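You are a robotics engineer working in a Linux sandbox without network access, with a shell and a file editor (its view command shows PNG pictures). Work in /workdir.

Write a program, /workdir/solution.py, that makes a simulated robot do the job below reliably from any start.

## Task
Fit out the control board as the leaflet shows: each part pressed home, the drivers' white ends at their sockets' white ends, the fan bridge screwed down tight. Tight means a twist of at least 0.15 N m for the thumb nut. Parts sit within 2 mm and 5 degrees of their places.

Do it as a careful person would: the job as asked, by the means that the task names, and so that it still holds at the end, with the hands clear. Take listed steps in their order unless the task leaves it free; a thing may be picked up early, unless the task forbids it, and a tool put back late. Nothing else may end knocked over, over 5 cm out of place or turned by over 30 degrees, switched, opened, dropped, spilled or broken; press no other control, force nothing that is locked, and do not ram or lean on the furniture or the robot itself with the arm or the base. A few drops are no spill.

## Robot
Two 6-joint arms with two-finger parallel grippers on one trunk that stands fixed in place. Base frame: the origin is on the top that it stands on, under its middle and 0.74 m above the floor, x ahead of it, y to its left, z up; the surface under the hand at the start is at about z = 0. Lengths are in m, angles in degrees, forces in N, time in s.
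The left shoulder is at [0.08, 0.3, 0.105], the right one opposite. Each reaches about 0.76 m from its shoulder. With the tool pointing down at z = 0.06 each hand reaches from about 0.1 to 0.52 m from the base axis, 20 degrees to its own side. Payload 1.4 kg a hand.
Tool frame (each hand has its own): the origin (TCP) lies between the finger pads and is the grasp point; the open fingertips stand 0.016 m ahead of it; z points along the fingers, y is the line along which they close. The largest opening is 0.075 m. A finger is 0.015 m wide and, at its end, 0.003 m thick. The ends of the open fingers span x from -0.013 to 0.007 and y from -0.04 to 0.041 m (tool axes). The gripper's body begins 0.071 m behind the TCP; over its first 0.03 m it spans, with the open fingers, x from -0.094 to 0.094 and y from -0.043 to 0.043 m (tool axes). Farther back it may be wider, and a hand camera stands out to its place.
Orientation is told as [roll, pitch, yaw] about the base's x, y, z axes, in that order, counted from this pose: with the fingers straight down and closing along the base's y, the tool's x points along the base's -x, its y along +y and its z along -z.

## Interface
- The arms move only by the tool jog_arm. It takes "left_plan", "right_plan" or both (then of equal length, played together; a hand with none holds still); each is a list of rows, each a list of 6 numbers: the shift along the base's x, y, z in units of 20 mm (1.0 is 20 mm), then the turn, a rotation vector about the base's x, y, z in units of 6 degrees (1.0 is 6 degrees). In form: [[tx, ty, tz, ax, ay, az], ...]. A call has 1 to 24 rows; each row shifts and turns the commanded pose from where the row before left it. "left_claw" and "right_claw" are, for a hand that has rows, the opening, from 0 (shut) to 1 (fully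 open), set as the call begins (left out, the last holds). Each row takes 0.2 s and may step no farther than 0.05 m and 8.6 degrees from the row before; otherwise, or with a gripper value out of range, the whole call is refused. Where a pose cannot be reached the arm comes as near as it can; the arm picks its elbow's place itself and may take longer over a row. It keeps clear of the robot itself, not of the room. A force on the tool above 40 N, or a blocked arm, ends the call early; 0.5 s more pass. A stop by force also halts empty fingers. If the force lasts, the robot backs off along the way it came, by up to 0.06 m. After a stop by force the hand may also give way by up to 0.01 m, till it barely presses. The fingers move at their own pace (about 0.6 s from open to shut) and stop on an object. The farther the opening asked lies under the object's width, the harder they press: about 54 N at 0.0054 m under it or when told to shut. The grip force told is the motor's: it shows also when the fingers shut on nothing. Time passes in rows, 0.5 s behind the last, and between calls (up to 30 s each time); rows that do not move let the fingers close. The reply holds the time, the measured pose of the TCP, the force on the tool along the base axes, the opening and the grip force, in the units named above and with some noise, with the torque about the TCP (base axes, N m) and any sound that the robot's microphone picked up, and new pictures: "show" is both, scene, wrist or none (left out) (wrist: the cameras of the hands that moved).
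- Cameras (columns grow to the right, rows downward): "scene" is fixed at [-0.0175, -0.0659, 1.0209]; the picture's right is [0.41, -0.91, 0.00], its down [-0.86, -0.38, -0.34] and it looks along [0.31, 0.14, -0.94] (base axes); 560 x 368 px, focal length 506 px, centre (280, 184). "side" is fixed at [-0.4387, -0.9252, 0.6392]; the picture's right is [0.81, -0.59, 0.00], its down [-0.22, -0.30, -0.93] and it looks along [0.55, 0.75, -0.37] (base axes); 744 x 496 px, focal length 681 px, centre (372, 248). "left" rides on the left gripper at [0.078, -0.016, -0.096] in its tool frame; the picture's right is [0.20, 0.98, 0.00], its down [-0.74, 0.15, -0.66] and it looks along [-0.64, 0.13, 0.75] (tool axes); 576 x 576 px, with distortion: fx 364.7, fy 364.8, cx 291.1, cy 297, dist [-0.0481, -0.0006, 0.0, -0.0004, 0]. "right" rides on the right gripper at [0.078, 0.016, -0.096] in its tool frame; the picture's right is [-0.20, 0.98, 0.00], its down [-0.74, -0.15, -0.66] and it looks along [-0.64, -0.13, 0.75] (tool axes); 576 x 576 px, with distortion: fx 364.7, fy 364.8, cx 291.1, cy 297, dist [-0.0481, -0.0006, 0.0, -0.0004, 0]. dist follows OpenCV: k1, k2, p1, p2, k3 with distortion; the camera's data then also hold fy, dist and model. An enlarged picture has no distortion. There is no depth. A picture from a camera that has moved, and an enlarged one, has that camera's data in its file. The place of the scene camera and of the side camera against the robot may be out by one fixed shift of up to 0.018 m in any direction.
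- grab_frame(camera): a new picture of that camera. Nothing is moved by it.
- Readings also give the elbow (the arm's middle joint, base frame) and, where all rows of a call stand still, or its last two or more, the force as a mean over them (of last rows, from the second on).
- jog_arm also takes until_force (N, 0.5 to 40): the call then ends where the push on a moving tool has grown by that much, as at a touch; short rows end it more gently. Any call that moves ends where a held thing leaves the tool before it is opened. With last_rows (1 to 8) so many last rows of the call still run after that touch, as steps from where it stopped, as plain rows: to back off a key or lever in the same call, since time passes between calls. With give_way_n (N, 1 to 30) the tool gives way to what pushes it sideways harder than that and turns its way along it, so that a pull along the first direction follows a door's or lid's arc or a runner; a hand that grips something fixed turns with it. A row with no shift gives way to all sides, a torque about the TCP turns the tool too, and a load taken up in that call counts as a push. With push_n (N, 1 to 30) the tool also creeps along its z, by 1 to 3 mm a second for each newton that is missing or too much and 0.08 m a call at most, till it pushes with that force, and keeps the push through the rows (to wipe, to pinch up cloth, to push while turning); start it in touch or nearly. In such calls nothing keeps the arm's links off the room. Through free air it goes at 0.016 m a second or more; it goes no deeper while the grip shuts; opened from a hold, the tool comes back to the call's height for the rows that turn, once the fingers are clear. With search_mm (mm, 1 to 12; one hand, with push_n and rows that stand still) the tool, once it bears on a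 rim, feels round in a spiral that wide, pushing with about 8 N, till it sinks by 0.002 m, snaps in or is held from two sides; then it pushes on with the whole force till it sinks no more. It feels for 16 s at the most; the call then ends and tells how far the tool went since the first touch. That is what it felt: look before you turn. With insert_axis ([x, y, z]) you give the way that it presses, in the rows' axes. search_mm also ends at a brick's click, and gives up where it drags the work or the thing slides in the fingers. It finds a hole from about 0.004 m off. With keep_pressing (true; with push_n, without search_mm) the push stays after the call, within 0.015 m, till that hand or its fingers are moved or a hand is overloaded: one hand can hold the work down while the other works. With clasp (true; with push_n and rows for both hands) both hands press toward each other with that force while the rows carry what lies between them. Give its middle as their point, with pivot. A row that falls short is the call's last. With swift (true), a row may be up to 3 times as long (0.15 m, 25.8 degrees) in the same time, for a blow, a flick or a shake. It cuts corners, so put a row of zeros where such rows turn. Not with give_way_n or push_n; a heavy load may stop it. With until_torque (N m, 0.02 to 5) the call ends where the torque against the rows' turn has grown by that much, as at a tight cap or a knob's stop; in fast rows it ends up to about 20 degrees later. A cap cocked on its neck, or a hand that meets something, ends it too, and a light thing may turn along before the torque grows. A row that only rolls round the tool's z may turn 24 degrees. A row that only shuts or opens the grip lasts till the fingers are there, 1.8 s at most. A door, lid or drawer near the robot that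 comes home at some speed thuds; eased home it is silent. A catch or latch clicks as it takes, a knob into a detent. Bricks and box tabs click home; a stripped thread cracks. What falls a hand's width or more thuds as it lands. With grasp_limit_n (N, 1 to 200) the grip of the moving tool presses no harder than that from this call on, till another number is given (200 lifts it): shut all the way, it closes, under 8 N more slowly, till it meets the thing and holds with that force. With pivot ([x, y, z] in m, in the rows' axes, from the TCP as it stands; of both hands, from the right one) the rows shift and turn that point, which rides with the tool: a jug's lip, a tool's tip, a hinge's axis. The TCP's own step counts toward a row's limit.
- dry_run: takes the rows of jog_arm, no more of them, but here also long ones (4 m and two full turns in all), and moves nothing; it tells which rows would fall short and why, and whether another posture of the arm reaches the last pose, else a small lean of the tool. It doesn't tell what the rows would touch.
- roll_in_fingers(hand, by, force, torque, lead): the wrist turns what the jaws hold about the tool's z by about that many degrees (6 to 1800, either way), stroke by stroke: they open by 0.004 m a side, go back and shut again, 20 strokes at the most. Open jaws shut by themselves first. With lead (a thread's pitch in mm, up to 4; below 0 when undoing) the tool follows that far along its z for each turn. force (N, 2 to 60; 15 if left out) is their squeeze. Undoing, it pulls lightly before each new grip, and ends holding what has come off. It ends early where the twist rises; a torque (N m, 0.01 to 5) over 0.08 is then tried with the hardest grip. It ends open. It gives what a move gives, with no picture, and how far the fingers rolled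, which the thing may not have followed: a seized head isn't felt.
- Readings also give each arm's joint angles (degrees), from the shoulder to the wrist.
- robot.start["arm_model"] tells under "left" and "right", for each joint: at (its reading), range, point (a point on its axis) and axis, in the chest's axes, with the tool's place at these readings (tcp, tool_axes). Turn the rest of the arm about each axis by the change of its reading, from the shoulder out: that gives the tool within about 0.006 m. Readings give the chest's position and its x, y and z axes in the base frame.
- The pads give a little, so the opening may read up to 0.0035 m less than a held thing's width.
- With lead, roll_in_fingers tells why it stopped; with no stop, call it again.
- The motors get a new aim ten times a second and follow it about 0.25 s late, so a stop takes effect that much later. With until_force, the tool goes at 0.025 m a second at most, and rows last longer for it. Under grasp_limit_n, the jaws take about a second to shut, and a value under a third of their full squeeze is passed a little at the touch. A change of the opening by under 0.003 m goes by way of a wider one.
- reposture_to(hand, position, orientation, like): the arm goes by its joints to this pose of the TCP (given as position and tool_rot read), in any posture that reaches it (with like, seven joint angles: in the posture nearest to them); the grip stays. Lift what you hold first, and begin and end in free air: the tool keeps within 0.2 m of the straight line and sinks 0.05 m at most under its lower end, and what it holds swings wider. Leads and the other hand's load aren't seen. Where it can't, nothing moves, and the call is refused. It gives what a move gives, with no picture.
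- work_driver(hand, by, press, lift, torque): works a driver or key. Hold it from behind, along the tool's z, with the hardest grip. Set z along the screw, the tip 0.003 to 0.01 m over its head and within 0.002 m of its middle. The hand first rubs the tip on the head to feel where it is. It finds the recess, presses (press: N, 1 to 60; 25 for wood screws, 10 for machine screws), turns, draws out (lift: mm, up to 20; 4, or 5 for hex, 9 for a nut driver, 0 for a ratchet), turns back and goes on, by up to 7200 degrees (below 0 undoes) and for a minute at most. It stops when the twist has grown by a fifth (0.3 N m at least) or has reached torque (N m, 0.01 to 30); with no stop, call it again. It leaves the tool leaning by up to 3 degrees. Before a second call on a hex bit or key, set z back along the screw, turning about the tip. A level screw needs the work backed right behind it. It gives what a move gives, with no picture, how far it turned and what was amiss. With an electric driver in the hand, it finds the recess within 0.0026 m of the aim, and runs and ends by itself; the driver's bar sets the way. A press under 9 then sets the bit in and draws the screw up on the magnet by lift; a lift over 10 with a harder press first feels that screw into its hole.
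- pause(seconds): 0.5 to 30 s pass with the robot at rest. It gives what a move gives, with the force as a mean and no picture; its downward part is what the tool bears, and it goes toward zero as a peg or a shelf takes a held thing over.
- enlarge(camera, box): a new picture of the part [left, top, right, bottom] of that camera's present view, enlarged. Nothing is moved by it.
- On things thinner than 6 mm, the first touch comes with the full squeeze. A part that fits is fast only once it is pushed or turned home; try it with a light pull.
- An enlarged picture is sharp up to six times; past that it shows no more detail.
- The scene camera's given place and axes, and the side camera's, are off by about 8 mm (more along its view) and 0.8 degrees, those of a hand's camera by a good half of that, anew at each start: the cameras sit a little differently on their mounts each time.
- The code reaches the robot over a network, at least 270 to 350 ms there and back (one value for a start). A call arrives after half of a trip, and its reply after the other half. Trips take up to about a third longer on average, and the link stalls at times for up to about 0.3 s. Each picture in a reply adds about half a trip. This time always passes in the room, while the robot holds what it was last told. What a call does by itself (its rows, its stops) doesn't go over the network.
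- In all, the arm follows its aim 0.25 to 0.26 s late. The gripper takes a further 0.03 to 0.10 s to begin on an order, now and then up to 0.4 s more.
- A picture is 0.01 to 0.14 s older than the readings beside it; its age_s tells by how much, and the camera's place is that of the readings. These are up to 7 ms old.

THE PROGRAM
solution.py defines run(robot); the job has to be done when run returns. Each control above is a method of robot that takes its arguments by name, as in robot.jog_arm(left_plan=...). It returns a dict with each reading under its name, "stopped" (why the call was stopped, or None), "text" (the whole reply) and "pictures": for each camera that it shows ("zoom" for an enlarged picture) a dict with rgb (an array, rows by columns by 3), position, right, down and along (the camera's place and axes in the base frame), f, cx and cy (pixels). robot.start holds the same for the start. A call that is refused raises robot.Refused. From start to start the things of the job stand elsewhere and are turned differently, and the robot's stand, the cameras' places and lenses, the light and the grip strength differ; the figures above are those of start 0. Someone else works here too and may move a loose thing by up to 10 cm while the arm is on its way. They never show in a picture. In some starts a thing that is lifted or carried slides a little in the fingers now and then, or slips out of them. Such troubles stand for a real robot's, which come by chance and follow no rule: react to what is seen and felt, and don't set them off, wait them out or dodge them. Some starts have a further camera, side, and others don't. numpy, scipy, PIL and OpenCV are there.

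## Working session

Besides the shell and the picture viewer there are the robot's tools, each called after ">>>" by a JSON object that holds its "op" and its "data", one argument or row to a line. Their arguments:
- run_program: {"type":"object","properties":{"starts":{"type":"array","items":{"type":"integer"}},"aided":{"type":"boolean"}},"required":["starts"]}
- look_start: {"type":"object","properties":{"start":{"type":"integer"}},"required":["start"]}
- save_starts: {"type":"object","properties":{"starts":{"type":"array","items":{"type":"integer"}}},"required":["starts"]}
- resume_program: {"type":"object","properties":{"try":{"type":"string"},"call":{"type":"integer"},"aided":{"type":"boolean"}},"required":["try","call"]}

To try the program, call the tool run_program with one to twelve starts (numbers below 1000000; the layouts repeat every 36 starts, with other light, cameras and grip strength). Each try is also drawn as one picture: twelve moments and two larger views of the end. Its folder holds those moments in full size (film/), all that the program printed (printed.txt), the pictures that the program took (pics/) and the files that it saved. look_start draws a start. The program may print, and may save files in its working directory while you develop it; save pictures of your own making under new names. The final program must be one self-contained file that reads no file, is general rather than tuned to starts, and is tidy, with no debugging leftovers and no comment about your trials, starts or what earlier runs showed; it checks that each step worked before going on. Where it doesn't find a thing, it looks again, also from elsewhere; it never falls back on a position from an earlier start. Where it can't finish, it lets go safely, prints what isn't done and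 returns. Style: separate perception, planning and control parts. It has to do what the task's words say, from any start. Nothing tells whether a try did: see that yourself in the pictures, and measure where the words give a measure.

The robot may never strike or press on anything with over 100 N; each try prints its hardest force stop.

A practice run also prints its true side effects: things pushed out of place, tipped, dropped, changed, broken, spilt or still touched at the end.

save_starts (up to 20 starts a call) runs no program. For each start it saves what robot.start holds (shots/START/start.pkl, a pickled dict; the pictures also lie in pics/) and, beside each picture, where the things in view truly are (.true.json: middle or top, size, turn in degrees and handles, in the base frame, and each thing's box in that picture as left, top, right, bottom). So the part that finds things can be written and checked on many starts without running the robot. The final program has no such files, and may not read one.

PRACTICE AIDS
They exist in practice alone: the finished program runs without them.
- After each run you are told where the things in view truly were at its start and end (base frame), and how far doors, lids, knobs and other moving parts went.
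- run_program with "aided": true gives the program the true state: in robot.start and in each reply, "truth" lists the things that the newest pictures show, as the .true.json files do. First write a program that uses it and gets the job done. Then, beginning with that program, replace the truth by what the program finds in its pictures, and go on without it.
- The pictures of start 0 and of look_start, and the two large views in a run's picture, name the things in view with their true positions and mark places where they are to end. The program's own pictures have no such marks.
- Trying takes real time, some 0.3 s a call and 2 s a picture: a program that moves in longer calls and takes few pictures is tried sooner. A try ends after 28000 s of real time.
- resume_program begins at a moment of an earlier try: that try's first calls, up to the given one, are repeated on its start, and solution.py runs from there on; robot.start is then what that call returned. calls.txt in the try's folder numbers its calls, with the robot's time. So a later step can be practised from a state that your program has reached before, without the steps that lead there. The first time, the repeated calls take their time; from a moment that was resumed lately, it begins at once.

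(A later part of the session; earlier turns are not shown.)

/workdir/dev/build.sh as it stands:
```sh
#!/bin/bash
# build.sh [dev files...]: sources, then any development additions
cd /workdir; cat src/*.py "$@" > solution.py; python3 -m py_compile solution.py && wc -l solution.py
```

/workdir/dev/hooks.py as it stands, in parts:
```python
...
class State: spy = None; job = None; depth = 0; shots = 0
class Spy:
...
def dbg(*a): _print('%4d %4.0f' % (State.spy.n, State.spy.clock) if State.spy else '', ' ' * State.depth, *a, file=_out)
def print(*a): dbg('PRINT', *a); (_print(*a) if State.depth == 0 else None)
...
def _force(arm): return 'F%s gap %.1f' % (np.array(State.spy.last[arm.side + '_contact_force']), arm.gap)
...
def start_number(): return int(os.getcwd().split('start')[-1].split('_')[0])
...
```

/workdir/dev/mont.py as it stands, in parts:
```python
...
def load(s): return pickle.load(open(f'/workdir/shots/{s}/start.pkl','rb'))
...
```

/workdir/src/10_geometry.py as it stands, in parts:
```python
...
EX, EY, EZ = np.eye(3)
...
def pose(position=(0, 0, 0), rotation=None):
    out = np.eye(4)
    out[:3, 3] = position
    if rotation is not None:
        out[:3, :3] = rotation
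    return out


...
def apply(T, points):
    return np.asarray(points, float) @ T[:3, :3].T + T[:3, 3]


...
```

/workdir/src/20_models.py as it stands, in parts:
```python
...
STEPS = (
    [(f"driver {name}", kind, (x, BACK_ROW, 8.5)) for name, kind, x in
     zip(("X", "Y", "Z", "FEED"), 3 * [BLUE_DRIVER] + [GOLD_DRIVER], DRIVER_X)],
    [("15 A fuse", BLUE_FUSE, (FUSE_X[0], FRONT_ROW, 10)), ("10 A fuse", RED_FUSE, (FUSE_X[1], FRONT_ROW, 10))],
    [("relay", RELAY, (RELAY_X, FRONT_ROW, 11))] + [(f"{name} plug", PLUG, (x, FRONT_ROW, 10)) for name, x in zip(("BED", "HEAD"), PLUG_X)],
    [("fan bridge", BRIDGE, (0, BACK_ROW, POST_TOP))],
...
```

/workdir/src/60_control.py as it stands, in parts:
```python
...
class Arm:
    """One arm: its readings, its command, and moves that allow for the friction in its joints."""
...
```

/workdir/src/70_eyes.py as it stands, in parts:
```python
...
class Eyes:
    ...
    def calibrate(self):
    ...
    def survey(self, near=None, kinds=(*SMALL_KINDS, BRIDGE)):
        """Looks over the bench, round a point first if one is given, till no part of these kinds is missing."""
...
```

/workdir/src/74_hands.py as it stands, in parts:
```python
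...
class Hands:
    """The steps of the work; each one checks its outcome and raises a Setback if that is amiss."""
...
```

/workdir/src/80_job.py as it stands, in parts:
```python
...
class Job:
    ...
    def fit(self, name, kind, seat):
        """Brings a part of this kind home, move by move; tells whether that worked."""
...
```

```bash
cd /workdir; cat > dev/e5.py <<'E'
ONLY = {1: (3, 4), 2: (3, 4), 21: (1,), 3: (1,)}
def carry_out(self):
    self.eyes.calibrate(); self.eyes.survey()
    for k in ONLY[start_number()]:
        for name, kind, place in STEPS[k]: self.fit(name, kind, self.bench.board @ pose(place))
Job.carry_out = carry_out
def nut_truth():
    return [(t.get('name'), t.get('middle') or t.get('top'), t.get('turn')) for t in (State.truth or []) if 'nut' in str(t.get('name'))]
State.truth = None
_ga = Spy.__getattr__
def __getattr__(s, name):
    f = _ga(s, name)
    def call(**k):
        r = f(**k)
        if r.get('truth'): State.truth = r['truth']
        return r
    return call
Spy.__getattr__ = __getattr__
_follow = Arm.follow
def follow(self, way, *a, **k):
    _follow(self, way, *a, **k)
    if k.get('force'):
        r = State.spy.last
        dbg('end of stroke: lag', self.aim - self.q, 'torque', r[self.side + '_torque'], _force(self), 'grasp', r[self.side + '_grasp_force'], 'tool-seat', np.round(apply(self.tool, EZ * 7) - State.seatpose[:3, 3], 1))
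Arm.follow = follow
_stroke = Hands.stroke
def stroke(self, arm, tools, opening):
    try: dbg('truth', nut_truth())
    except Exception as e: dbg('truth?', repr(e), str(State.truth)[:600])
    return _stroke(self, arm, tools, opening)
Hands.stroke = stroke
_sd = Hands.screw_down
def screw_down(self, nut, seat):
    global NUT_SQUEEZE
    _sd(self, nut, seat)
    if start_number() == 2 and not getattr(State, 'cracked', 0):
        State.cracked = 1
        for NUT_SQUEEZE in (10, 30, 42, 200):
            dbg('SQUEEZE', NUT_SQUEEZE)
            try: _sd(self, nut, seat)
            except Setback as e: dbg('setback', e); break
        NUT_SQUEEZE = 20
Hands.screw_down = screw_down
E
dev/build.sh dev/hooks.py dev/e5.py; python3 -c "
import json;d=json.load(open('/workdir/shots/2/pics/000_scene.true.json')) if 0 else None
import glob;f=glob.glob('/workdir/shots/2/**/*scene*.true.json',recursive=True)[0];d=json.load(open(f));print(type(d), str(d)[:700])"
```

```text
2641 solution.py
<class 'dict'> {'time_s': 0.0, 'things': [{'name': 'fan bridge', 'centre': [0.407, 0.245, 0.008], 'size': [0.172, 0.044, 0.015], 'yaw': -91.0, 'tilt': 0, 'foot_top_z': [0.0, 0.015], 'box': [158, 120, 223, 138]}, {'name': 'stepper driver', 'centre': [0.308, 0.214, 0.017], 'size': [0.015, 0.02, 0.023], 'yaw': 20.0, 'tilt': 0, 'foot_top_z': [0.005, 0.028], 'box': [192, 155, 202, 164]}, {'name': 'stepper driver', 'centre': [0.194, 0.064, 0.012], 'size': [0.015, 0.02, 0.023], 'yaw': 119.0, 'tilt': 0, 'foot_top_z': [0.0, 0.023], 'box': [247, 199, 256, 210]}, {'name': 'stepper driver', 'centre': [0.097, 0.167, 0.012], 'size': [0.015, 0.02, 0.023], 'yaw': 101.0, 'tilt': 0, 'foot_top_z': [0.0, 0.023], 'box': [203, 
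```

```bash
cd /workdir; python3 - <<'E'
s=open('dev/e5.py').read()
s=s.replace("return [(t.get('name'), t.get('middle') or t.get('top'), t.get('turn')) for t in (State.truth or []) if 'nut' in str(t.get('name'))]",
"tr = State.truth['things'] if isinstance(State.truth, dict) else State.truth\n    return [{k: v for k, v in t.items() if k not in ('box', 'size', 'name')} for t in tr if 'nut' in t['name']]")
open('dev/e5.py','w').write(s)
E
dev/build.sh dev/hooks.py dev/e5.py
```

```text
2642 solution.py
```

>>> {"op": "run_program", "data": {
  "starts": [1,2,21,3],
  "aided": true
}}

```text
start 1: the program ran to its end; ended at 7351 s after 3032 calls; force stops 0; side effects: none; picture: runs/015_start1/film.png
truly, at the start (base frame, m): fan bridge middle [0.417, 0.223, 0.008], turned -91.0 degrees; stepper driver middle [0.363, 0.326, 0.012], turned -123.0 degrees; stepper driver middle [0.165, 0.182, 0.017], turned -71.0 degrees; stepper driver middle [0.236, 0.225, 0.017], turned -33.0 degrees; stepper driver middle [0.337, 0.165, 0.012], turned -98.0 degrees; terminal plug middle [0.407, -0.206, 0.012], turned -2.0 degrees; terminal plug middle [0.252, -0.122, 0.012], turned 5.0 degrees; blade fuse middle [0.378, -0.15, 0.002], turned -152.0 degrees; blade fuse middle [0.379, -0.266, 0.002], turned 146.0 degrees; plug-in relay middle [0.25, -0.032, 0.017], turned -152.0 degrees; thumb nut middle [0.279, 0.089, 0.011], turned -145.0 degrees; thumb nut middle [0.371, -0.337, 0.011], turned -145.0 degrees; parts stand middle [0.29, -0.23, 0.008], turned -90.0 degrees; magnifying glass middle [0.57, 0.33, 0.009], turned 176.0 degrees; turntable platter middle [0.408, 0.465, 0.018], turned 20.0 degrees; scrap tray middle [0.275, -0.42, 0.014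], turned -90.0 degrees
truly, at the end (base frame, m): fan bridge middle [0.376, -0.014, 0.054], turned 90.0 degrees; stepper driver middle [0.363, 0.326, 0.012], turned -123.0 degrees; stepper driver middle [0.165, 0.182, 0.017], turned -71.0 degrees; stepper driver middle [0.236, 0.225, 0.017], turned -33.0 degrees; stepper driver middle [0.337, 0.165, 0.012], turned -98.0 degrees; terminal plug middle [0.407, -0.206, 0.012], turned -2.0 degrees; terminal plug middle [0.252, -0.122, 0.012], turned 5.0 degrees; blade fuse middle [0.378, -0.15, 0.002], turned -152.0 degrees; blade fuse middle [0.379, -0.266, 0.002], turned 146.0 degrees; plug-in relay middle [0.25, -0.032, 0.017], turned -152.0 degrees; thumb nut middle [0.377, 0.061, 0.063], turned 4.0 degrees; thumb nut middle [0.377, -0.091, 0.063], turned 42.0 degrees; scrap tray middle [0.275, -0.42, 0.014], turned -90.0 degrees; planet gear middle [0.258, 0.401, 0.007], turned -24.0 degrees; planet gear middle [0.276, 0.476, 0.007], turned -46.0 degrees; new hotend middle [0.268, -0.527, 0.011], turned -96.0 degrees
Not done: driver X, driver Y, driver Z, driver FEED, 15 A fuse, 10 A fuse, relay, BED plug, HEAD plug, fan bridge, left nut, right nut

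start 2: the program ran to its end; ended at 10675 s after 4478 calls; force stops 0; side effects: none; picture: runs/015_start2/film.png
truly, at the start (base frame, m): fan bridge middle [0.407, 0.245, 0.008], turned -91.0 degrees; stepper driver middle [0.308, 0.214, 0.017], turned 20.0 degrees; stepper driver middle [0.194, 0.064, 0.012], turned 119.0 degrees; stepper driver middle [0.097, 0.167, 0.012], turned 101.0 degrees; stepper driver middle [0.345, 0.193, 0.017], turned -66.0 degrees; terminal plug middle [0.213, 0.003, 0.012], turned -8.0 degrees; terminal plug middle [0.426, -0.195, 0.012], turned 45.0 degrees; blade fuse middle [0.222, -0.097, 0.002], turned -54.0 degrees; blade fuse middle [0.246, 0.062, 0.002], turned -14.0 degrees; plug-in relay middle [0.143, -0.214, 0.017], turned 30.0 degrees; thumb nut middle [0.428, -0.281, 0.011], turned 135.0 degrees; thumb nut middle [0.408, -0.123, 0.011], turned 88.0 degrees; antistatic pad middle [0.31, 0.234, 0.003], turned -93.0 degrees; parts stand middle [0.29, -0.23, 0.008], turned -90.0 degrees; magnifying glass middle [0.57, 0.33, 0.009], turned 176.0 degrees; turntable platter middle [0.408, 0.465, 0.018], turned 20.0 degrees
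truly, at the end (base frame, m): fan bridge middle [0.376, -0.015, 0.054], turned -90.0 degrees; stepper driver middle [0.308, 0.214, 0.017], turned 20.0 degrees; stepper driver middle [0.194, 0.064, 0.012], turned 119.0 degrees; stepper driver middle [0.097, 0.167, 0.012], turned 101.0 degrees; stepper driver middle [0.345, 0.193, 0.017], turned -66.0 degrees; terminal plug middle [0.213, 0.003, 0.012], turned -8.0 degrees; terminal plug middle [0.426, -0.195, 0.012], turned 45.0 degrees; blade fuse middle [0.222, -0.097, 0.002], turned -54.0 degrees; blade fuse middle [0.246, 0.062, 0.002], turned -14.0 degrees; plug-in relay middle [0.143, -0.214, 0.017], turned 30.0 degrees; thumb nut middle [0.377, -0.091, 0.063], turned 111.0 degrees; thumb nut middle [0.377, 0.061, 0.063], turned -145.0 degrees; scrap tray middle [0.275, -0.42, 0.014], turned -90.0 degrees; planet gear middle [0.258, 0.401, 0.007], turned -24.0 degrees; new hotend middle [0.268, -0.527, 0.011], turned -96.0 degrees; turntable platter middle [0.408, 0.465, 0.018], turned 20.0 degrees
Not done: driver X, driver Y, driver Z, driver FEED, 15 A fuse, 10 A fuse, relay, BED plug, HEAD plug, fan bridge, left nut, right nut

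start 21: the program ran to its end; ended at 561 s after 228 calls; force stops 0; side effects: none; picture: runs/015_start21/film.png
truly, at the start (base frame, m): fan bridge middle [0.411, 0.188, 0.008], turned -87.0 degrees; stepper driver middle [0.156, 0.185, 0.012], turned 122.0 degrees; stepper driver middle [0.134, -0.004, 0.012], turned -159.0 degrees; stepper driver middle [0.157, 0.241, 0.012], turned 165.0 degrees; stepper driver middle [0.283, 0.168, 0.017], turned 87.0 degrees; terminal plug middle [0.25, -0.227, 0.012], turned 16.0 degrees; terminal plug middle [0.35, -0.307, 0.011], turned -69.0 degrees; blade fuse middle [0.195, -0.01, 0.002], turned 106.0 degrees; blade fuse middle [0.312, 0.119, 0.01], turned -105.0 degrees; plug-in relay middle [0.248, -0.338, 0.017], turned -105.0 degrees; thumb nut middle [0.116, -0.129, 0.011], turned -33.0 degrees; thumb nut middle [0.393, -0.127, 0.011], turned 60.0 degrees; parts stand middle [0.347, -0.251, 0.008], turned -94.0 degrees; antistatic pad middle [0.292, 0.2, 0.003], turned -103.0 degrees; magnifying glass middle [0.57, 0.33, 0.009], turned 176.0 degrees; turntable platter middle [0.408, 0.465, 0.018], turned 20.0 degrees
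truly, at the end (base frame, m): fan bridge middle [0.411, 0.188, 0.008], turned -87.0 degrees; stepper driver middle [0.156, 0.185, 0.012], turned 122.0 degrees; stepper driver middle [0.134, -0.004, 0.012], turned -159.0 degrees; stepper driver middle [0.211, 0.224, 0.012], turned 165.0 degrees; stepper driver middle [0.177, 0.086, 0.012], turned -1.0 degrees; terminal plug middle [0.25, -0.227, 0.012], turned 16.0 degrees; terminal plug middle [0.35, -0.307, 0.011], turned -69.0 degrees; blade fuse middle [0.312, 0.119, 0.01], turned -105.0 degrees; plug-in relay middle [0.248, -0.338, 0.017], turned -105.0 degrees; thumb nut middle [0.116, -0.129, 0.011], turned -33.0 degrees; thumb nut middle [0.393, -0.127, 0.011], turned 60.0 degrees; scrap tray middle [0.275, -0.42, 0.014], turned -90.0 degrees; planet gear middle [0.258, 0.401, 0.007], turned -24.0 degrees; planet gear middle [0.276, 0.476, 0.007], turned -46.0 degrees; new hotend middle [0.268, -0.527, 0.011], turned -96.0 degrees; turntable platter middle [0.408, 0.465, 0.018], turned 20.0 degrees
Not done: driver X, driver Y, driver Z, driver FEED, 15 A fuse, 10 A fuse, relay, BED plug, HEAD plug, fan bridge, left nut, right nut

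start 3: the program ran to its end; ended at 440 s after 212 calls; force stops 0; side effects: none; picture: runs/015_start3/film.png
truly, at the start (base frame, m): fan bridge middle [0.413, 0.196, 0.008], turned -97.0 degrees; stepper driver middle [0.377, 0.235, 0.008], turned -9.0 degrees; stepper driver middle [0.222, 0.129, 0.012], turned 27.0 degrees; stepper driver middle [0.264, 0.347, 0.012], turned -108.0 degrees; stepper driver middle [0.319, 0.168, 0.017], turned 143.0 degrees; terminal plug middle [0.477, -0.263, 0.012], turned -100.0 degrees; terminal plug middle [0.437, -0.141, 0.012], turned -30.0 degrees; blade fuse middle [0.229, -0.028, 0.002], turned -6.0 degrees; blade fuse middle [0.403, -0.234, 0.005], turned 101.0 degrees; plug-in relay middle [0.252, -0.229, 0.011], turned 20.0 degrees; thumb nut middle [0.453, -0.057, 0.011], turned -98.0 degrees; thumb nut middle [0.171, -0.075, 0.011], turned 57.0 degrees; parts stand middle [0.355, -0.256, 0.008], turned -74.0 degrees; antistatic pad middle [0.3, 0.23, 0.003], turned -93.0 degrees; magnifying glass middle [0.57, 0.33, 0.009], turned 176.0 degrees; turntable platter middle [0.408, 0.465, 0.018], turned 20.0 degrees
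truly, at the end (base frame, m): fan bridge middle [0.413, 0.196, 0.008], turned -97.0 degrees; stepper driver middle [0.377, 0.235, 0.008], turned -9.0 degrees; stepper driver middle [0.216, 0.056, 0.012], turned 32.0 degrees; stepper driver middle [0.264, 0.347, 0.012], turned -108.0 degrees; stepper driver middle [0.319, 0.168, 0.017], turned 143.0 degrees; terminal plug middle [0.477, -0.263, 0.012], turned -100.0 degrees; terminal plug middle [0.437, -0.141, 0.012], turned -30.0 degrees; blade fuse middle [0.319, -0.012, 0.028], turned 90.0 degrees; blade fuse middle [0.319, -0.045, 0.029], turned 90.0 degrees; plug-in relay middle [0.252, -0.229, 0.011], turned 20.0 degrees; thumb nut middle [0.453, -0.057, 0.011], turned -98.0 degrees; thumb nut middle [0.171, -0.075, 0.011], turned 57.0 degrees; scrap tray middle [0.275, -0.42, 0.014], turned -90.0 degrees; planet gear middle [0.258, 0.401, 0.007], turned -24.0 degrees; planet gear middle [0.276, 0.476, 0.007], turned -46.0 degrees; new hotend middle [0.268, -0.527, 0.011], turned -96.0 degrees
Not done: driver X, driver Y, driver Z, driver FEED, 15 A fuse, 10 A fuse, relay, BED plug, HEAD plug, fan bridge, left nut, right nut
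```

```bash
cd /workdir; tail -qn1 runs/015_start*/debug.txt; awk '/> fit fan bridge/,0' runs/015_start2/debug.txt | grep -v "board #\|seat #\|measure_load" | cut -c1-230 | head -120
```

```text
3032 7351  END wall 8757 cpu 231
4478 10675  END wall 14428 cpu 315
 228  561  END wall 687 cpu 174
 212  440  END wall 507 cpu 69
  71  186  > fit fan bridge fan bridge [394.7   3.3  46.6]
  71  186   > advance fan bridge@[416. 265.   7.] up[0. 0. 1.] [394.7   3.3  46.6]
  74  196    inspect #19 [-0.5 -0.3  0.4  0.1 -0.5 -0.1] sup 0.83
  74  196    plan fan bridge@[416. 265.   7.] up[-0.  0.  1.]  -> Move(3.8 L w44+11 lean -5>-5 final up[0. 0. 1.] org[ 0.3  0.  17. ])  
  74  196    > pick fan bridge@[416. 265.   7.] up[-0.  0.  1.] Move(3.8 L w44+11 lean -5>-5 final up[0. 0. 1.] org[ 0.3  0.  17. ])
  76  202      refit #20 [-0.4 -0.4  0.  -0.1  0.  -0.1] sup 0.87
  83  213      lower 16.03 -> None z 16.6 F[-1.8  0.5  0.1] gap 55.0 
  83  213     reach_round fan bridge@[416. 265.   7.] up[-0.  0.  1.] Move(3.8 L w44+11 lean -5>-5 final up[0. 0. 1.] org[ 0.3  0.  17. ]) -> left err [-0.   0.5 -0.6  0.1 -0.1 -0. ] 
  86  217    pick -> left F[ 0.8 -0.3 -0.9] gap 42.9 
  86  217    > insert left [394.7   3.3  46.6]
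 107  251     line_up left [394.7   3.3  46.6] -> None part-seat [ 0.1 -0.1 14.5 -0.3 -0.3  0. ] F[-2.5  3.5 -1.6] gap 42.9 
 109  254     lower 70.46 -> None part-seat [-1.2  0.7  6.5  0.4  0.6 -0. ] F[-2.1  1.5 -0.1] gap 42.9 
 112  260     push 4 [394.03   4.42  47.53] -> False part-seat [-1.5  0.7  0.1 -0.1  0.3 -0. ] F[-0.3  0.5  3. ] gap 42.9 
 113  261    insert -> False  
 116  265    check_seat left fan bridge@[394.   4.  54.] up[ 0. -0.  1.] [394.7   3.3  46.6] -> [-1.04  0.19 -0.2  -0.6   0.14  0.07]  
 116  265   advance -> True  
 116  265  fit -> True  
 116  265  > fit left nut thumb nut [392.1  79.2  50.6]
 116  265   > advance thumb nut@[ 425. -107.   17.] up[-0.  0.  1.] [392.1  79.2  50.6]
 119  274    inspect #38 [ 8.4 -2.2 -7.  -0.4 -0.3 -0.3] sup 0.85
 121  278    inspect #39 [ 4.3 -2.6 -3.9  0.2  1.1  0.6] sup 0.56
 121  278    plan thumb nut@[ 433. -109.   11.] up[-0.  0.  1.]  -> Move(1.1 R w23+11 lean 17>16 final up[0. 0. 1.] org[-2.4  0.  24.4])  
 121  278    > pick thumb nut@[ 433. -109.   11.] up[-0.  0.  1.] Move(1.1 R w23+11 lean 17>16 final up[0. 0. 1.] org[-2.4  0.  24.4])
 123  285      refit #40 [-4.3  1.5 -2.3  0.8 -0.4 -0.7] sup 0.83
 129  297      lower 24.13 -> None z 26.7 F[-3.  -0.6  2.5] gap 33.4 
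 129  297     reach_round thumb nut@[ 433. -109.   11.] up[-0.  0.  1.] Move(1.1 R w23+11 lean 17>16 final up[0. 0. 1.] org[-2.4  0.  24.4]) -> right err [-0.3 -0.4  2.5  0.2  0.  -0.2] 
 132  301    pick -> right F[-1.9 -0.4 -0.8] gap 21.6 
 132  301    > insert right [392.1  79.2  50.6]
 155  339     line_up right [392.1  79.2  50.6] -> None part-seat [ 0.8  0.5 10.8 -0.5 -0.3  1. ] F[-0.3 -1.2 -0.1] gap 21.6 
 158  345     lower 80.92 -> None part-seat [-0.1 -1.1  5.8 -1.   0.1  1. ] F[-4.  -2.4  0.1] gap 21.6 
 160  347    insert -> False  
 163  351    check_seat right thumb nut@[392.  79.  67.] up[ 0. -0.  1.] [392.1  79.2  50.6] -> [-0.07  0.03  5.91 -0.86 -0.27 -0.04]  
 163  351    > screw_down thumb nut@[392.  79.  68.] up[0. 0. 1.] [392.1  79.2  50.6]
 166  360     check_seat left thumb nut@[392.  79.  68.] up[0. 0. 1.] [392.1  79.2  50.6] -> [0.   0.34 5.59 0.42 0.07 0.12]  
 168  366     truth [{'centre': [0.428, -0.281, 0.011], 'yaw': 135.0, 'tilt': 0, 'foot_top_z': [0.0, 0.022]}, {'centre': [0.377, 0.061, 0.067], 'yaw': 102.0, 'tilt': 0, 'foot_top_z': [0.056, 0.078]}]
 171  376      end of stroke: lag [-0.2   1.32  0.81  0.93 -0.23 -0.02] torque [-0.11, -0.08, 0.04] F[-1.7  1.   3.6] gap 21.7 grasp 15.9 tool-seat [-0.5  1.2 18.9]
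 174  387     stroke left  33.80 -> -0.11 q [ 30.41  24.18  85.33  71.33  88.2  110.28] 
 175  387     check_seat left thumb nut@[392.  80.  67.] up[-0. -0.  1.] [392.1  79.2  50.6] -> [-0.04 -0.24  5.3  -0.6   0.35 -0.07]  
 176  390     truth [{'centre': [0.428, -0.281, 0.011], 'yaw': 135.0, 'tilt': 0, 'foot_top_z': [0.0, 0.022]}, {'centre': [0.377, 0.061, 0.067], 'yaw': -136.0, 'tilt': 0, 'foot_top_z': [0.056, 0.078]}]
 179  400      end of stroke: lag [-0.17  1.34  0.89  0.6   0.06 -0.37] torque [-0.13, -0.04, 0.05] F[-2.2  0.4  3.7] gap 21.9 grasp 16.1 tool-seat [ 1.3  2.3 20.5]
 182  411     stroke left  33.80 -> -0.05 q [ 30.36  23.93  85.76  70.48  88.44 110.45] 
 183  411     check_seat left thumb nut@[392.  79.  67.] up[ 0. -0.  1.] [392.1  79.2  50.6] -> [-0.16 -0.13  4.78 -0.54 -0.19  0.06]  
 184  413     truth [{'centre': [0.428, -0.281, 0.011], 'yaw': 135.0, 'tilt': 0, 'foot_top_z': [0.0, 0.022]}, {'centre': [0.377, 0.061, 0.066], 'yaw': -10.0, 'tilt': 0, 'foot_top_z': [0.055, 0.077]}]
 187  424      end of stroke: lag [-0.19  1.41  0.65  0.92 -0.07 -0.18] torque [-0.03, 0.05, 0.05] F[-0.1 -0.7  4.5] gap 21.9 grasp 16.1 tool-seat [ 0.8  2.8 19.9]
 190  435     stroke left  33.80 -> -0.09 q [ 30.29  24.06  85.79  70.21  88.16 110.48] 
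 191  435     check_seat left thumb nut@[392.  79.  66.] up[0. 0. 1.] [392.1  79.2  50.6] -> [-0.08 -0.2   4.26 -0.6  -0.32  0.13]  
 192  438     truth [{'centre': [0.428, -0.281, 0.011], 'yaw': 135.0, 'tilt': 0, 'foot_top_z': [0.0, 0.022]}, {'centre': [0.377, 0.061, 0.066], 'yaw': 117.0, 'tilt': 0, 'foot_top_z': [0.055, 0.077]}]
 195  448      end of stroke: lag [-0.13  1.19  1.01  0.77  0.01 -0.35] torque [-0.04, -0.05, 0.02] F[-3.5  1.8  3.7] gap 21.6 grasp 16.1 tool-seat [ 0.   2.4 18. ]
 198  459     stroke left  33.80 -> -0.06 q [ 30.26  23.8   86.38  70.05  87.77 110.54] 
 199  459     check_seat left thumb nut@[392.  79.  66.] up[0. 0. 1.] [392.1  79.2  50.6] -> [-0.03 -0.23  3.78 -0.53 -0.02 -0.06]  
 200  462     truth [{'centre': [0.428, -0.281, 0.011], 'yaw': 135.0, 'tilt': 0, 'foot_top_z': [0.0, 0.022]}, {'centre': [0.377, 0.061, 0.065], 'yaw': -112.0, 'tilt': 0, 'foot_top_z': [0.054, 0.076]}]
 203  473      end of stroke: lag [-0.2   1.26  0.89  0.69  0.1  -0.33] torque [-0.04, -0.07, 0.05] F[-2.1  0.   4. ] gap 21.5 grasp 15.9 tool-seat [ 0.1  1.8 18. ]
 206  484     stroke left  33.80 -> -0.07 q [ 30.41  23.92  86.3   69.92  88.35 110.3 ] 
 207  484     check_seat left thumb nut@[392.  79.  65.] up[0. 0. 1.] [392.1  79.2  50.6] -> [-0.23 -0.24  3.29 -0.55 -0.26 -0.33]  
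 208  487     truth [{'centre': [0.428, -0.281, 0.011], 'yaw': 135.0, 'tilt': 0, 'foot_top_z': [0.0, 0.022]}, {'centre': [0.377, 0.061, 0.065], 'yaw': 11.0, 'tilt': 0, 'foot_top_z': [0.054, 0.076]}]
 211  498      end of stroke: lag [-0.1   1.13  1.09  0.75 -0.15 -0.21] torque [0.0, -0.09, 0.08] F[-1.9  1.5  3.3] gap 21.6 grasp 16.1 tool-seat [ 0.3  2.8 17.6]
 214  509     stroke left  33.80 -> -0.08 q [ 30.52  23.99  86.13  70.13  88.09 110.6 ] 
 215  509     check_seat left thumb nut@[392.  79.  65.] up[0. 0. 1.] [392.1  79.2  50.6] -> [-0.02 -0.24  2.69 -0.53 -0.16  0.14]  
 217  513     truth [{'centre': [0.428, -0.281, 0.011], 'yaw': 135.0, 'tilt': 0, 'foot_top_z': [0.0, 0.022]}, {'centre': [0.377, 0.061, 0.064], 'yaw': 132.0, 'tilt': 0, 'foot_top_z': [0.053, 0.075]}]
 220  524      end of stroke: lag [-0.27  0.92  1.11  0.87 -0.17 -0.48] torque [-0.11, -0.07, 0.04] F[-0.3 -0.6  4.9] gap 21.5 grasp 15.4 tool-seat [-0.4  1.2 17. ]
 223  535     stroke left  33.80 -> -0.05 q [ 30.62  24.25  85.8   70.41  88.65 110.6 ] 
 224  535     check_seat left thumb nut@[392.  79.  64.] up[0. 0. 1.] [392.1  79.2  50.6] -> [ 0.   -0.24  2.32 -0.56 -0.2   0.18]  
 225  538     truth [{'centre': [0.428, -0.281, 0.011], 'yaw': 135.0, 'tilt': 0, 'foot_top_z': [0.0, 0.022]}, {'centre': [0.377, 0.061, 0.064], 'yaw': -109.0, 'tilt': 0, 'foot_top_z': [0.053, 0.075]}]
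 228  548      end of stroke: lag [-0.13  0.95  1.17  0.71 -0.34 -0.52] torque [-0.23, -0.03, 0.03] F[ 2.  -1.6  4.8] gap 21.6 grasp 15.6 tool-seat [ 0.   1.6 16.9]
 231  559     stroke left  33.80 -> -0.04 q [ 30.86  24.38  85.76  70.64  88.96 110.44] 
 232  559     check_seat left thumb nut@[392.  79.  64.] up[0. 0. 1.] [392.1  79.2  50.6] -> [-0.06 -0.19  1.55 -0.5   0.03 -0.2 ]  
 234  563     truth [{'centre': [0.428, -0.281, 0.011], 'yaw': 135.0, 'tilt': 0, 'foot_top_z': [0.0, 0.022]}, {'centre': [0.377, 0.061, 0.063], 'yaw': 11.0, 'tilt': 0, 'foot_top_z': [0.052, 0.074]}]
 237  574      end of stroke: lag [-0.17  1.    0.83  0.75 -0.15 -0.36] torque [-0.09, -0.06, -0.01] F[-2.9  2.2  2.2] gap 21.6 grasp 16.1 tool-seat [-0.8  1.1 15.9]
 240  585     stroke left  33.80 -> -0.06 q [ 31.08  24.81  85.45  70.71  89.43 110.27] 
 241  585     check_seat left thumb nut@[392.  79.  63.] up[ 0. -0.  1.] [392.1  79.2  50.6] -> [ 0.01 -0.31  1.16 -0.47  0.06 -0.78]  
 244  592     truth [{'centre': [0.428, -0.281, 0.011], 'yaw': 135.0, 'tilt': 0, 'foot_top_z': [0.0, 0.022]}, {'centre': [0.377, 0.061, 0.063], 'yaw': 130.0, 'tilt': 0, 'foot_top_z': [0.052, 0.074]}]
 247  602      end of stroke: lag [-0.23  1.07  0.58  1.24 -0.26 -1.13] torque [-0.04, -0.12, 0.14] F[-2.1 -0.1  3. ] gap 21.9 grasp 17.9 tool-seat [-1.   1.9 14.6]
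 250  613     stroke left  33.80 -> 0.05 q [ 31.35  24.65  85.52  71.24  89.79 110.45] 
 251  613     check_seat left thumb nut@[392.  79.  63.] up[ 0. -0.  1.] [392.1  79.2  50.6] -> [ 0.12 -0.32  1.04 -0.34  0.15 -0.18]  
 254  619     truth [{'centre': [0.428, -0.281, 0.011], 'yaw': 135.0, 'tilt': 0, 'foot_top_z': [0.0, 0.022]}, {'centre': [0.377, 0.061, 0.063], 'yaw': 77.0, 'tilt': 0, 'foot_top_z': [0.052, 0.074]}]
 257  630      end of stroke: lag [-0.1   0.91  0.72  0.89 -0.2  -1.23] torque [-0.1, -0.02, 0.15] F[ 1.2 -0.7  4.2] gap 21.8 grasp 16.5 tool-seat [ 0.9  1.6 15.1]
 260  641     stroke left  33.80 -> 0.07 q [ 31.49  24.76  85.49  70.55  90.45 110.3 ] 
 261  641     check_seat left thumb nut@[392.  79.  63.] up[ 0. -0.  1.] [392.1  79.2  50.6] -> [ 0.09 -0.53  1.94 -0.34  0.2   0.13]  
 263  645     truth [{'centre': [0.428, -0.281, 0.011], 'yaw': 135.0, 'tilt': 0, 'foot_top_z': [0.0, 0.022]}, {'centre': [0.377, 0.061, 0.063], 'yaw': 75.0, 'tilt': 0, 'foot_top_z': [0.052, 0.074]}]
 266  656      end of stroke: lag [ 0.01  0.55  0.39  1.72 -0.55 -0.84] torque [-0.18, 0.02, 0.06] F[ 2.2 -2.4  2.7] gap 22.1 grasp 18.4 tool-seat [ 3.4  2.6 10.6]
 269  667     stroke left  33.80 -> 0.00 q [ 30.82  24.82  85.62  70.37  88.74 110.3 ] 
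 270  667     check_seat left thumb nut@[392.  79.  64.] up[ 0. -0.  1.] [392.1  79.2  50.6] -> [-0.06 -0.22  1.03 -0.36  0.03 -0.47]  
 272  671     truth [{'centre': [0.428, -0.281, 0.011], 'yaw': 135.0, 'tilt': 0, 'foot_top_z': [0.0, 0.022]}, {'centre': [0.377, 0.061, 0.063], 'yaw': -1.0, 'tilt': 0, 'foot_top_z': [0.052, 0.074]}]
 275  682      end of stroke: lag [-0.04  0.43  0.6   1.62 -0.98 -1.23] torque [-0.02, 0.01, 0.14] F[-3.   3.2  0.7] gap 21.8 grasp 16.5 tool-seat [3.6 3.  9.6]
 278  693     stroke left  33.80 -> 0.07 q [ 30.75  25.05  85.37  70.79  89.23 110.13] 
 279  693     check_seat left thumb nut@[392.  79.  63.] up[ 0. -0.  1.] [392.1  79.2  50.6] -> [-0.14 -0.27  1.05 -0.34 -0.26 -0.3 ]  
 281  697     truth [{'centre': [0.428, -0.281, 0.011], 'yaw': 135.0, 'tilt': 0, 'foot_top_z': [0.0, 0.022]}, {'centre': [0.377, 0.061, 0.063], 'yaw': -16.0, 'tilt': 0, 'foot_top_z': [0.052, 0.074]}]
 284  709      end of stroke: lag [-0.18  0.87  0.87  1.03 -0.32 -1.41] torque [-0.03, -0.03, 0.15] F[ 1.9 -1.6  3. ] gap 21.7 grasp 16.2 tool-seat [-0.   1.8 15. ]
 287  720     stroke left  33.80 -> 0.10 q [ 31.27  24.77  85.13  71.15  89.08 110.46] 
 288  720     check_seat left thumb nut@[392.  79.  63.] up[0. 0. 1.] [392.1  79.2  50.6] -> [-0.01 -0.21  0.94 -0.22 -0.1  -0.22]  
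 291  726     truth [{'centre': [0.428, -0.281, 0.011], 'yaw': 135.0, 'tilt': 0, 'foot_top_z': [0.0, 0.022]}, {'centre': [0.377, 0.061, 0.063], 'yaw': -16.0, 'tilt': 0, 'foot_top_z': [0.052, 0.074]}]
 294  737      end of stroke: lag [-0.21  0.86  0.72  1.29 -0.17 -1.35] torque [-0.26, -0.03, 0.15] F[ 1.1 -1.7  4. ] gap 21.8 grasp 15.9 tool-seat [-1.1  0.8 14.8]
 297  748     stroke left  33.80 -> 0.09 q [ 31.72  24.62  85.13  71.5   90.18 110.33] 
 298  748     check_seat left thumb nut@[392.  79.  63.] up[0. 0. 1.] [392.1  79.2  50.6] -> [ 0.1  -0.35  1.02 -0.21  0.13  0.1 ]  
 300  752     truth [{'centre': [0.428, -0.281, 0.011], 'yaw': 135.0, 'tilt': 0, 'foot_top_z': [0.0, 0.022]}, {'centre': [0.377, 0.061, 0.063], 'yaw': -16.0, 'tilt': 0, 'foot_top_z': [0.052, 0.074]}]
 303  763      end of stroke: lag [-0.03  0.62  0.58  1.46 -0.16 -1.27] torque [-0.17, -0.11, 0.21] F[-1.7 -0.1  2. ] gap 21.9 grasp 16.0 tool-seat [ 1.4  2.4 10.6]
 306  774     stroke left  33.80 -> 0.07 q [ 30.65  24.92  84.97  71.7   88.24 110.11] 
 307  774     check_seat left thumb nut@[392.  79.  63.] up[ 0. -0.  1.] [392.1  79.2  50.6] -> [ 0.15 -0.22  0.96 -0.46 -0.09 -0.65]  
 309  778     truth [{'centre': [0.428, -0.281, 0.011], 'yaw': 135.0, 'tilt': 0, 'foot_top_z': [0.0, 0.022]}, {'centre': [0.377, 0.061, 0.063], 'yaw': -16.0, 'tilt': 0, 'foot_top_z': [0.052, 0.074]}]
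 312  788      end of stroke: lag [-0.27  0.81  0.93  0.47  0.24 -1.54] torque [-0.1, -0.11, 0.14] F[ 0.4 -1.7  3.8] gap 21.7 grasp 16.5 tool-seat [-0.1  1.5 15.2]
 315  799     stroke left  33.80 -> 0.13 q [ 30.75  24.97  84.39  71.72  89.17 110.44] 
 316  799     check_seat left thumb nut@[392.  79.  63.] up[0. 0. 1.] [392.1  79.2  50.6] -> [-0.07 -0.21  1.03 -0.54 -0.14  0.04]  
 317  802     truth [{'centre': [0.428, -0.281, 0.011], 'yaw': 135.0, 'tilt': 0, 'foot_top_z': [0.0, 0.022]}, {'centre': [0.377, 0.061, 0.063], 'yaw': -16.0, 'tilt': 0, 'foot_top_z': [0.052, 0.074]}]
 320  814      end of stroke: lag [-0.23  0.52  1.16  0.5   0.01 -1.52] torque [-0.01, -0.08, 0.18] F[ 0.4 -1.2  2.7] gap 21.8 grasp 16.2 tool-seat [-0.6  1.7 15.4]
 323  824     stroke left  33.80 -> 0.12 q [ 30.86  25.69  83.18  72.75  88.87 110.24] 
 324  824     check_seat left thumb nut@[392.  79.  63.] up[0. 0. 1.] [392.1  79.2  50.6] -> [ 0.01 -0.22  0.98 -0.57 -0.2  -0.02]  
 325  827     truth [{'centre': [0.428, -0.281, 0.011], 'yaw': 135.0, 'tilt': 0, 'foot_top_z': [0.0, 0.022]}, {'centre': [0.377, 0.061, 0.063], 'yaw': -16.0, 'tilt': 0, 'foot_top_z': [0.052, 0.074]}]
 328  839      end of stroke: lag [-0.25  0.72  1.17  0.12 -0.24 -1.5 ] torque [-0.06, -0.03, 0.13] F[-3.2  2.4  2.3] gap 21.7 grasp 16.6 tool-seat [ 0.2  1.9 15. ]
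 331  849     stroke left  33.80 -> 0.11 q [ 30.44  24.45  85.16  70.66  87.87 110.52] 
 332  849     check_seat left thumb nut@[392.  79.  63.] up[0. 0. 1.] [392.1  79.2  50.6] -> [-0.02 -0.19  0.95 -0.57 -0.09 -0.15]  
 336  857     truth [{'centre': [0.428, -0.281, 0.011], 'yaw': 135.0, 'tilt': 0, 'foot_top_z': [0.0, 0.022]}, {'centre': [0.377, 0.061, 0.063], 'yaw': -16.0, 'tilt': 0, 'foot_top_z': [0.052, 0.074]}]
 339  870      end of stroke: lag [-0.34  0.57  1.23 -0.17  0.58 -1.4 ] torque [0.06, 0.02, 0.13] F[-2.3  0.2  1.4] gap 21.7 grasp 16.2 tool-seat [ 0.4  1.6 15. ]
 342  881     stroke left  33.80 -> 0.10 q [ 30.2   25.3   83.65  71.83  88.1  110.47] 
 343  881     check_seat left thumb nut@[392.  79.  63.] up[0. 0. 1.] [392.1  79.2  50.6] -> [ 0.02 -0.14  0.94 -0.42 -0.31 -0.16]  
 347  888     truth [{'centre': [0.428, -0.281, 0.011], 'yaw': 135.0, 'tilt': 0, 'foot_top_z': [0.0, 0.022]}, {'centre': [0.377, 0.061, 0.063], 'yaw': -16.0, 'tilt': 0, 'foot_top_z': [0.052, 0.074]}]
 350  899      end of stroke: lag [-0.05  0.09  1.04  0.16  0.13 -1.39] torque [-0.08, -0.03, 0.14] F[-1.1  0.6 -0.4] gap 21.9 grasp 17.6 tool-seat [ 2.   3.2 11.2]
 353  910     stroke left  33.80 -> 0.09 q [ 30.36  25.93  82.71  72.64  88.56 110.53] 
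 354  910     check_seat left thumb nut@[392.  79.  63.] up[0. 0. 1.] [392.1  79.2  50.6] -> [-0.02 -0.16  0.95 -0.51 -0.09 -0.  ]  
 358  918     truth [{'centre': [0.428, -0.281, 0.011], 'yaw': 135.0, 'tilt': 0, 'foot_top_z': [0.0, 0.022]}, {'centre': [0.377, 0.061, 0.063], 'yaw': -16.0, 'tilt': 0, 'foot_top_z': [0.052, 0.074]}]
 361  931      end of stroke: lag [-0.21  0.46  0.91  0.    0.56 -1.55] torque [-0.26, -0.1, 0.14] F[-1.7  0.9  1.3] gap 21.7 grasp 15.8 tool-seat [ 0.5  2.1 16.2]
```

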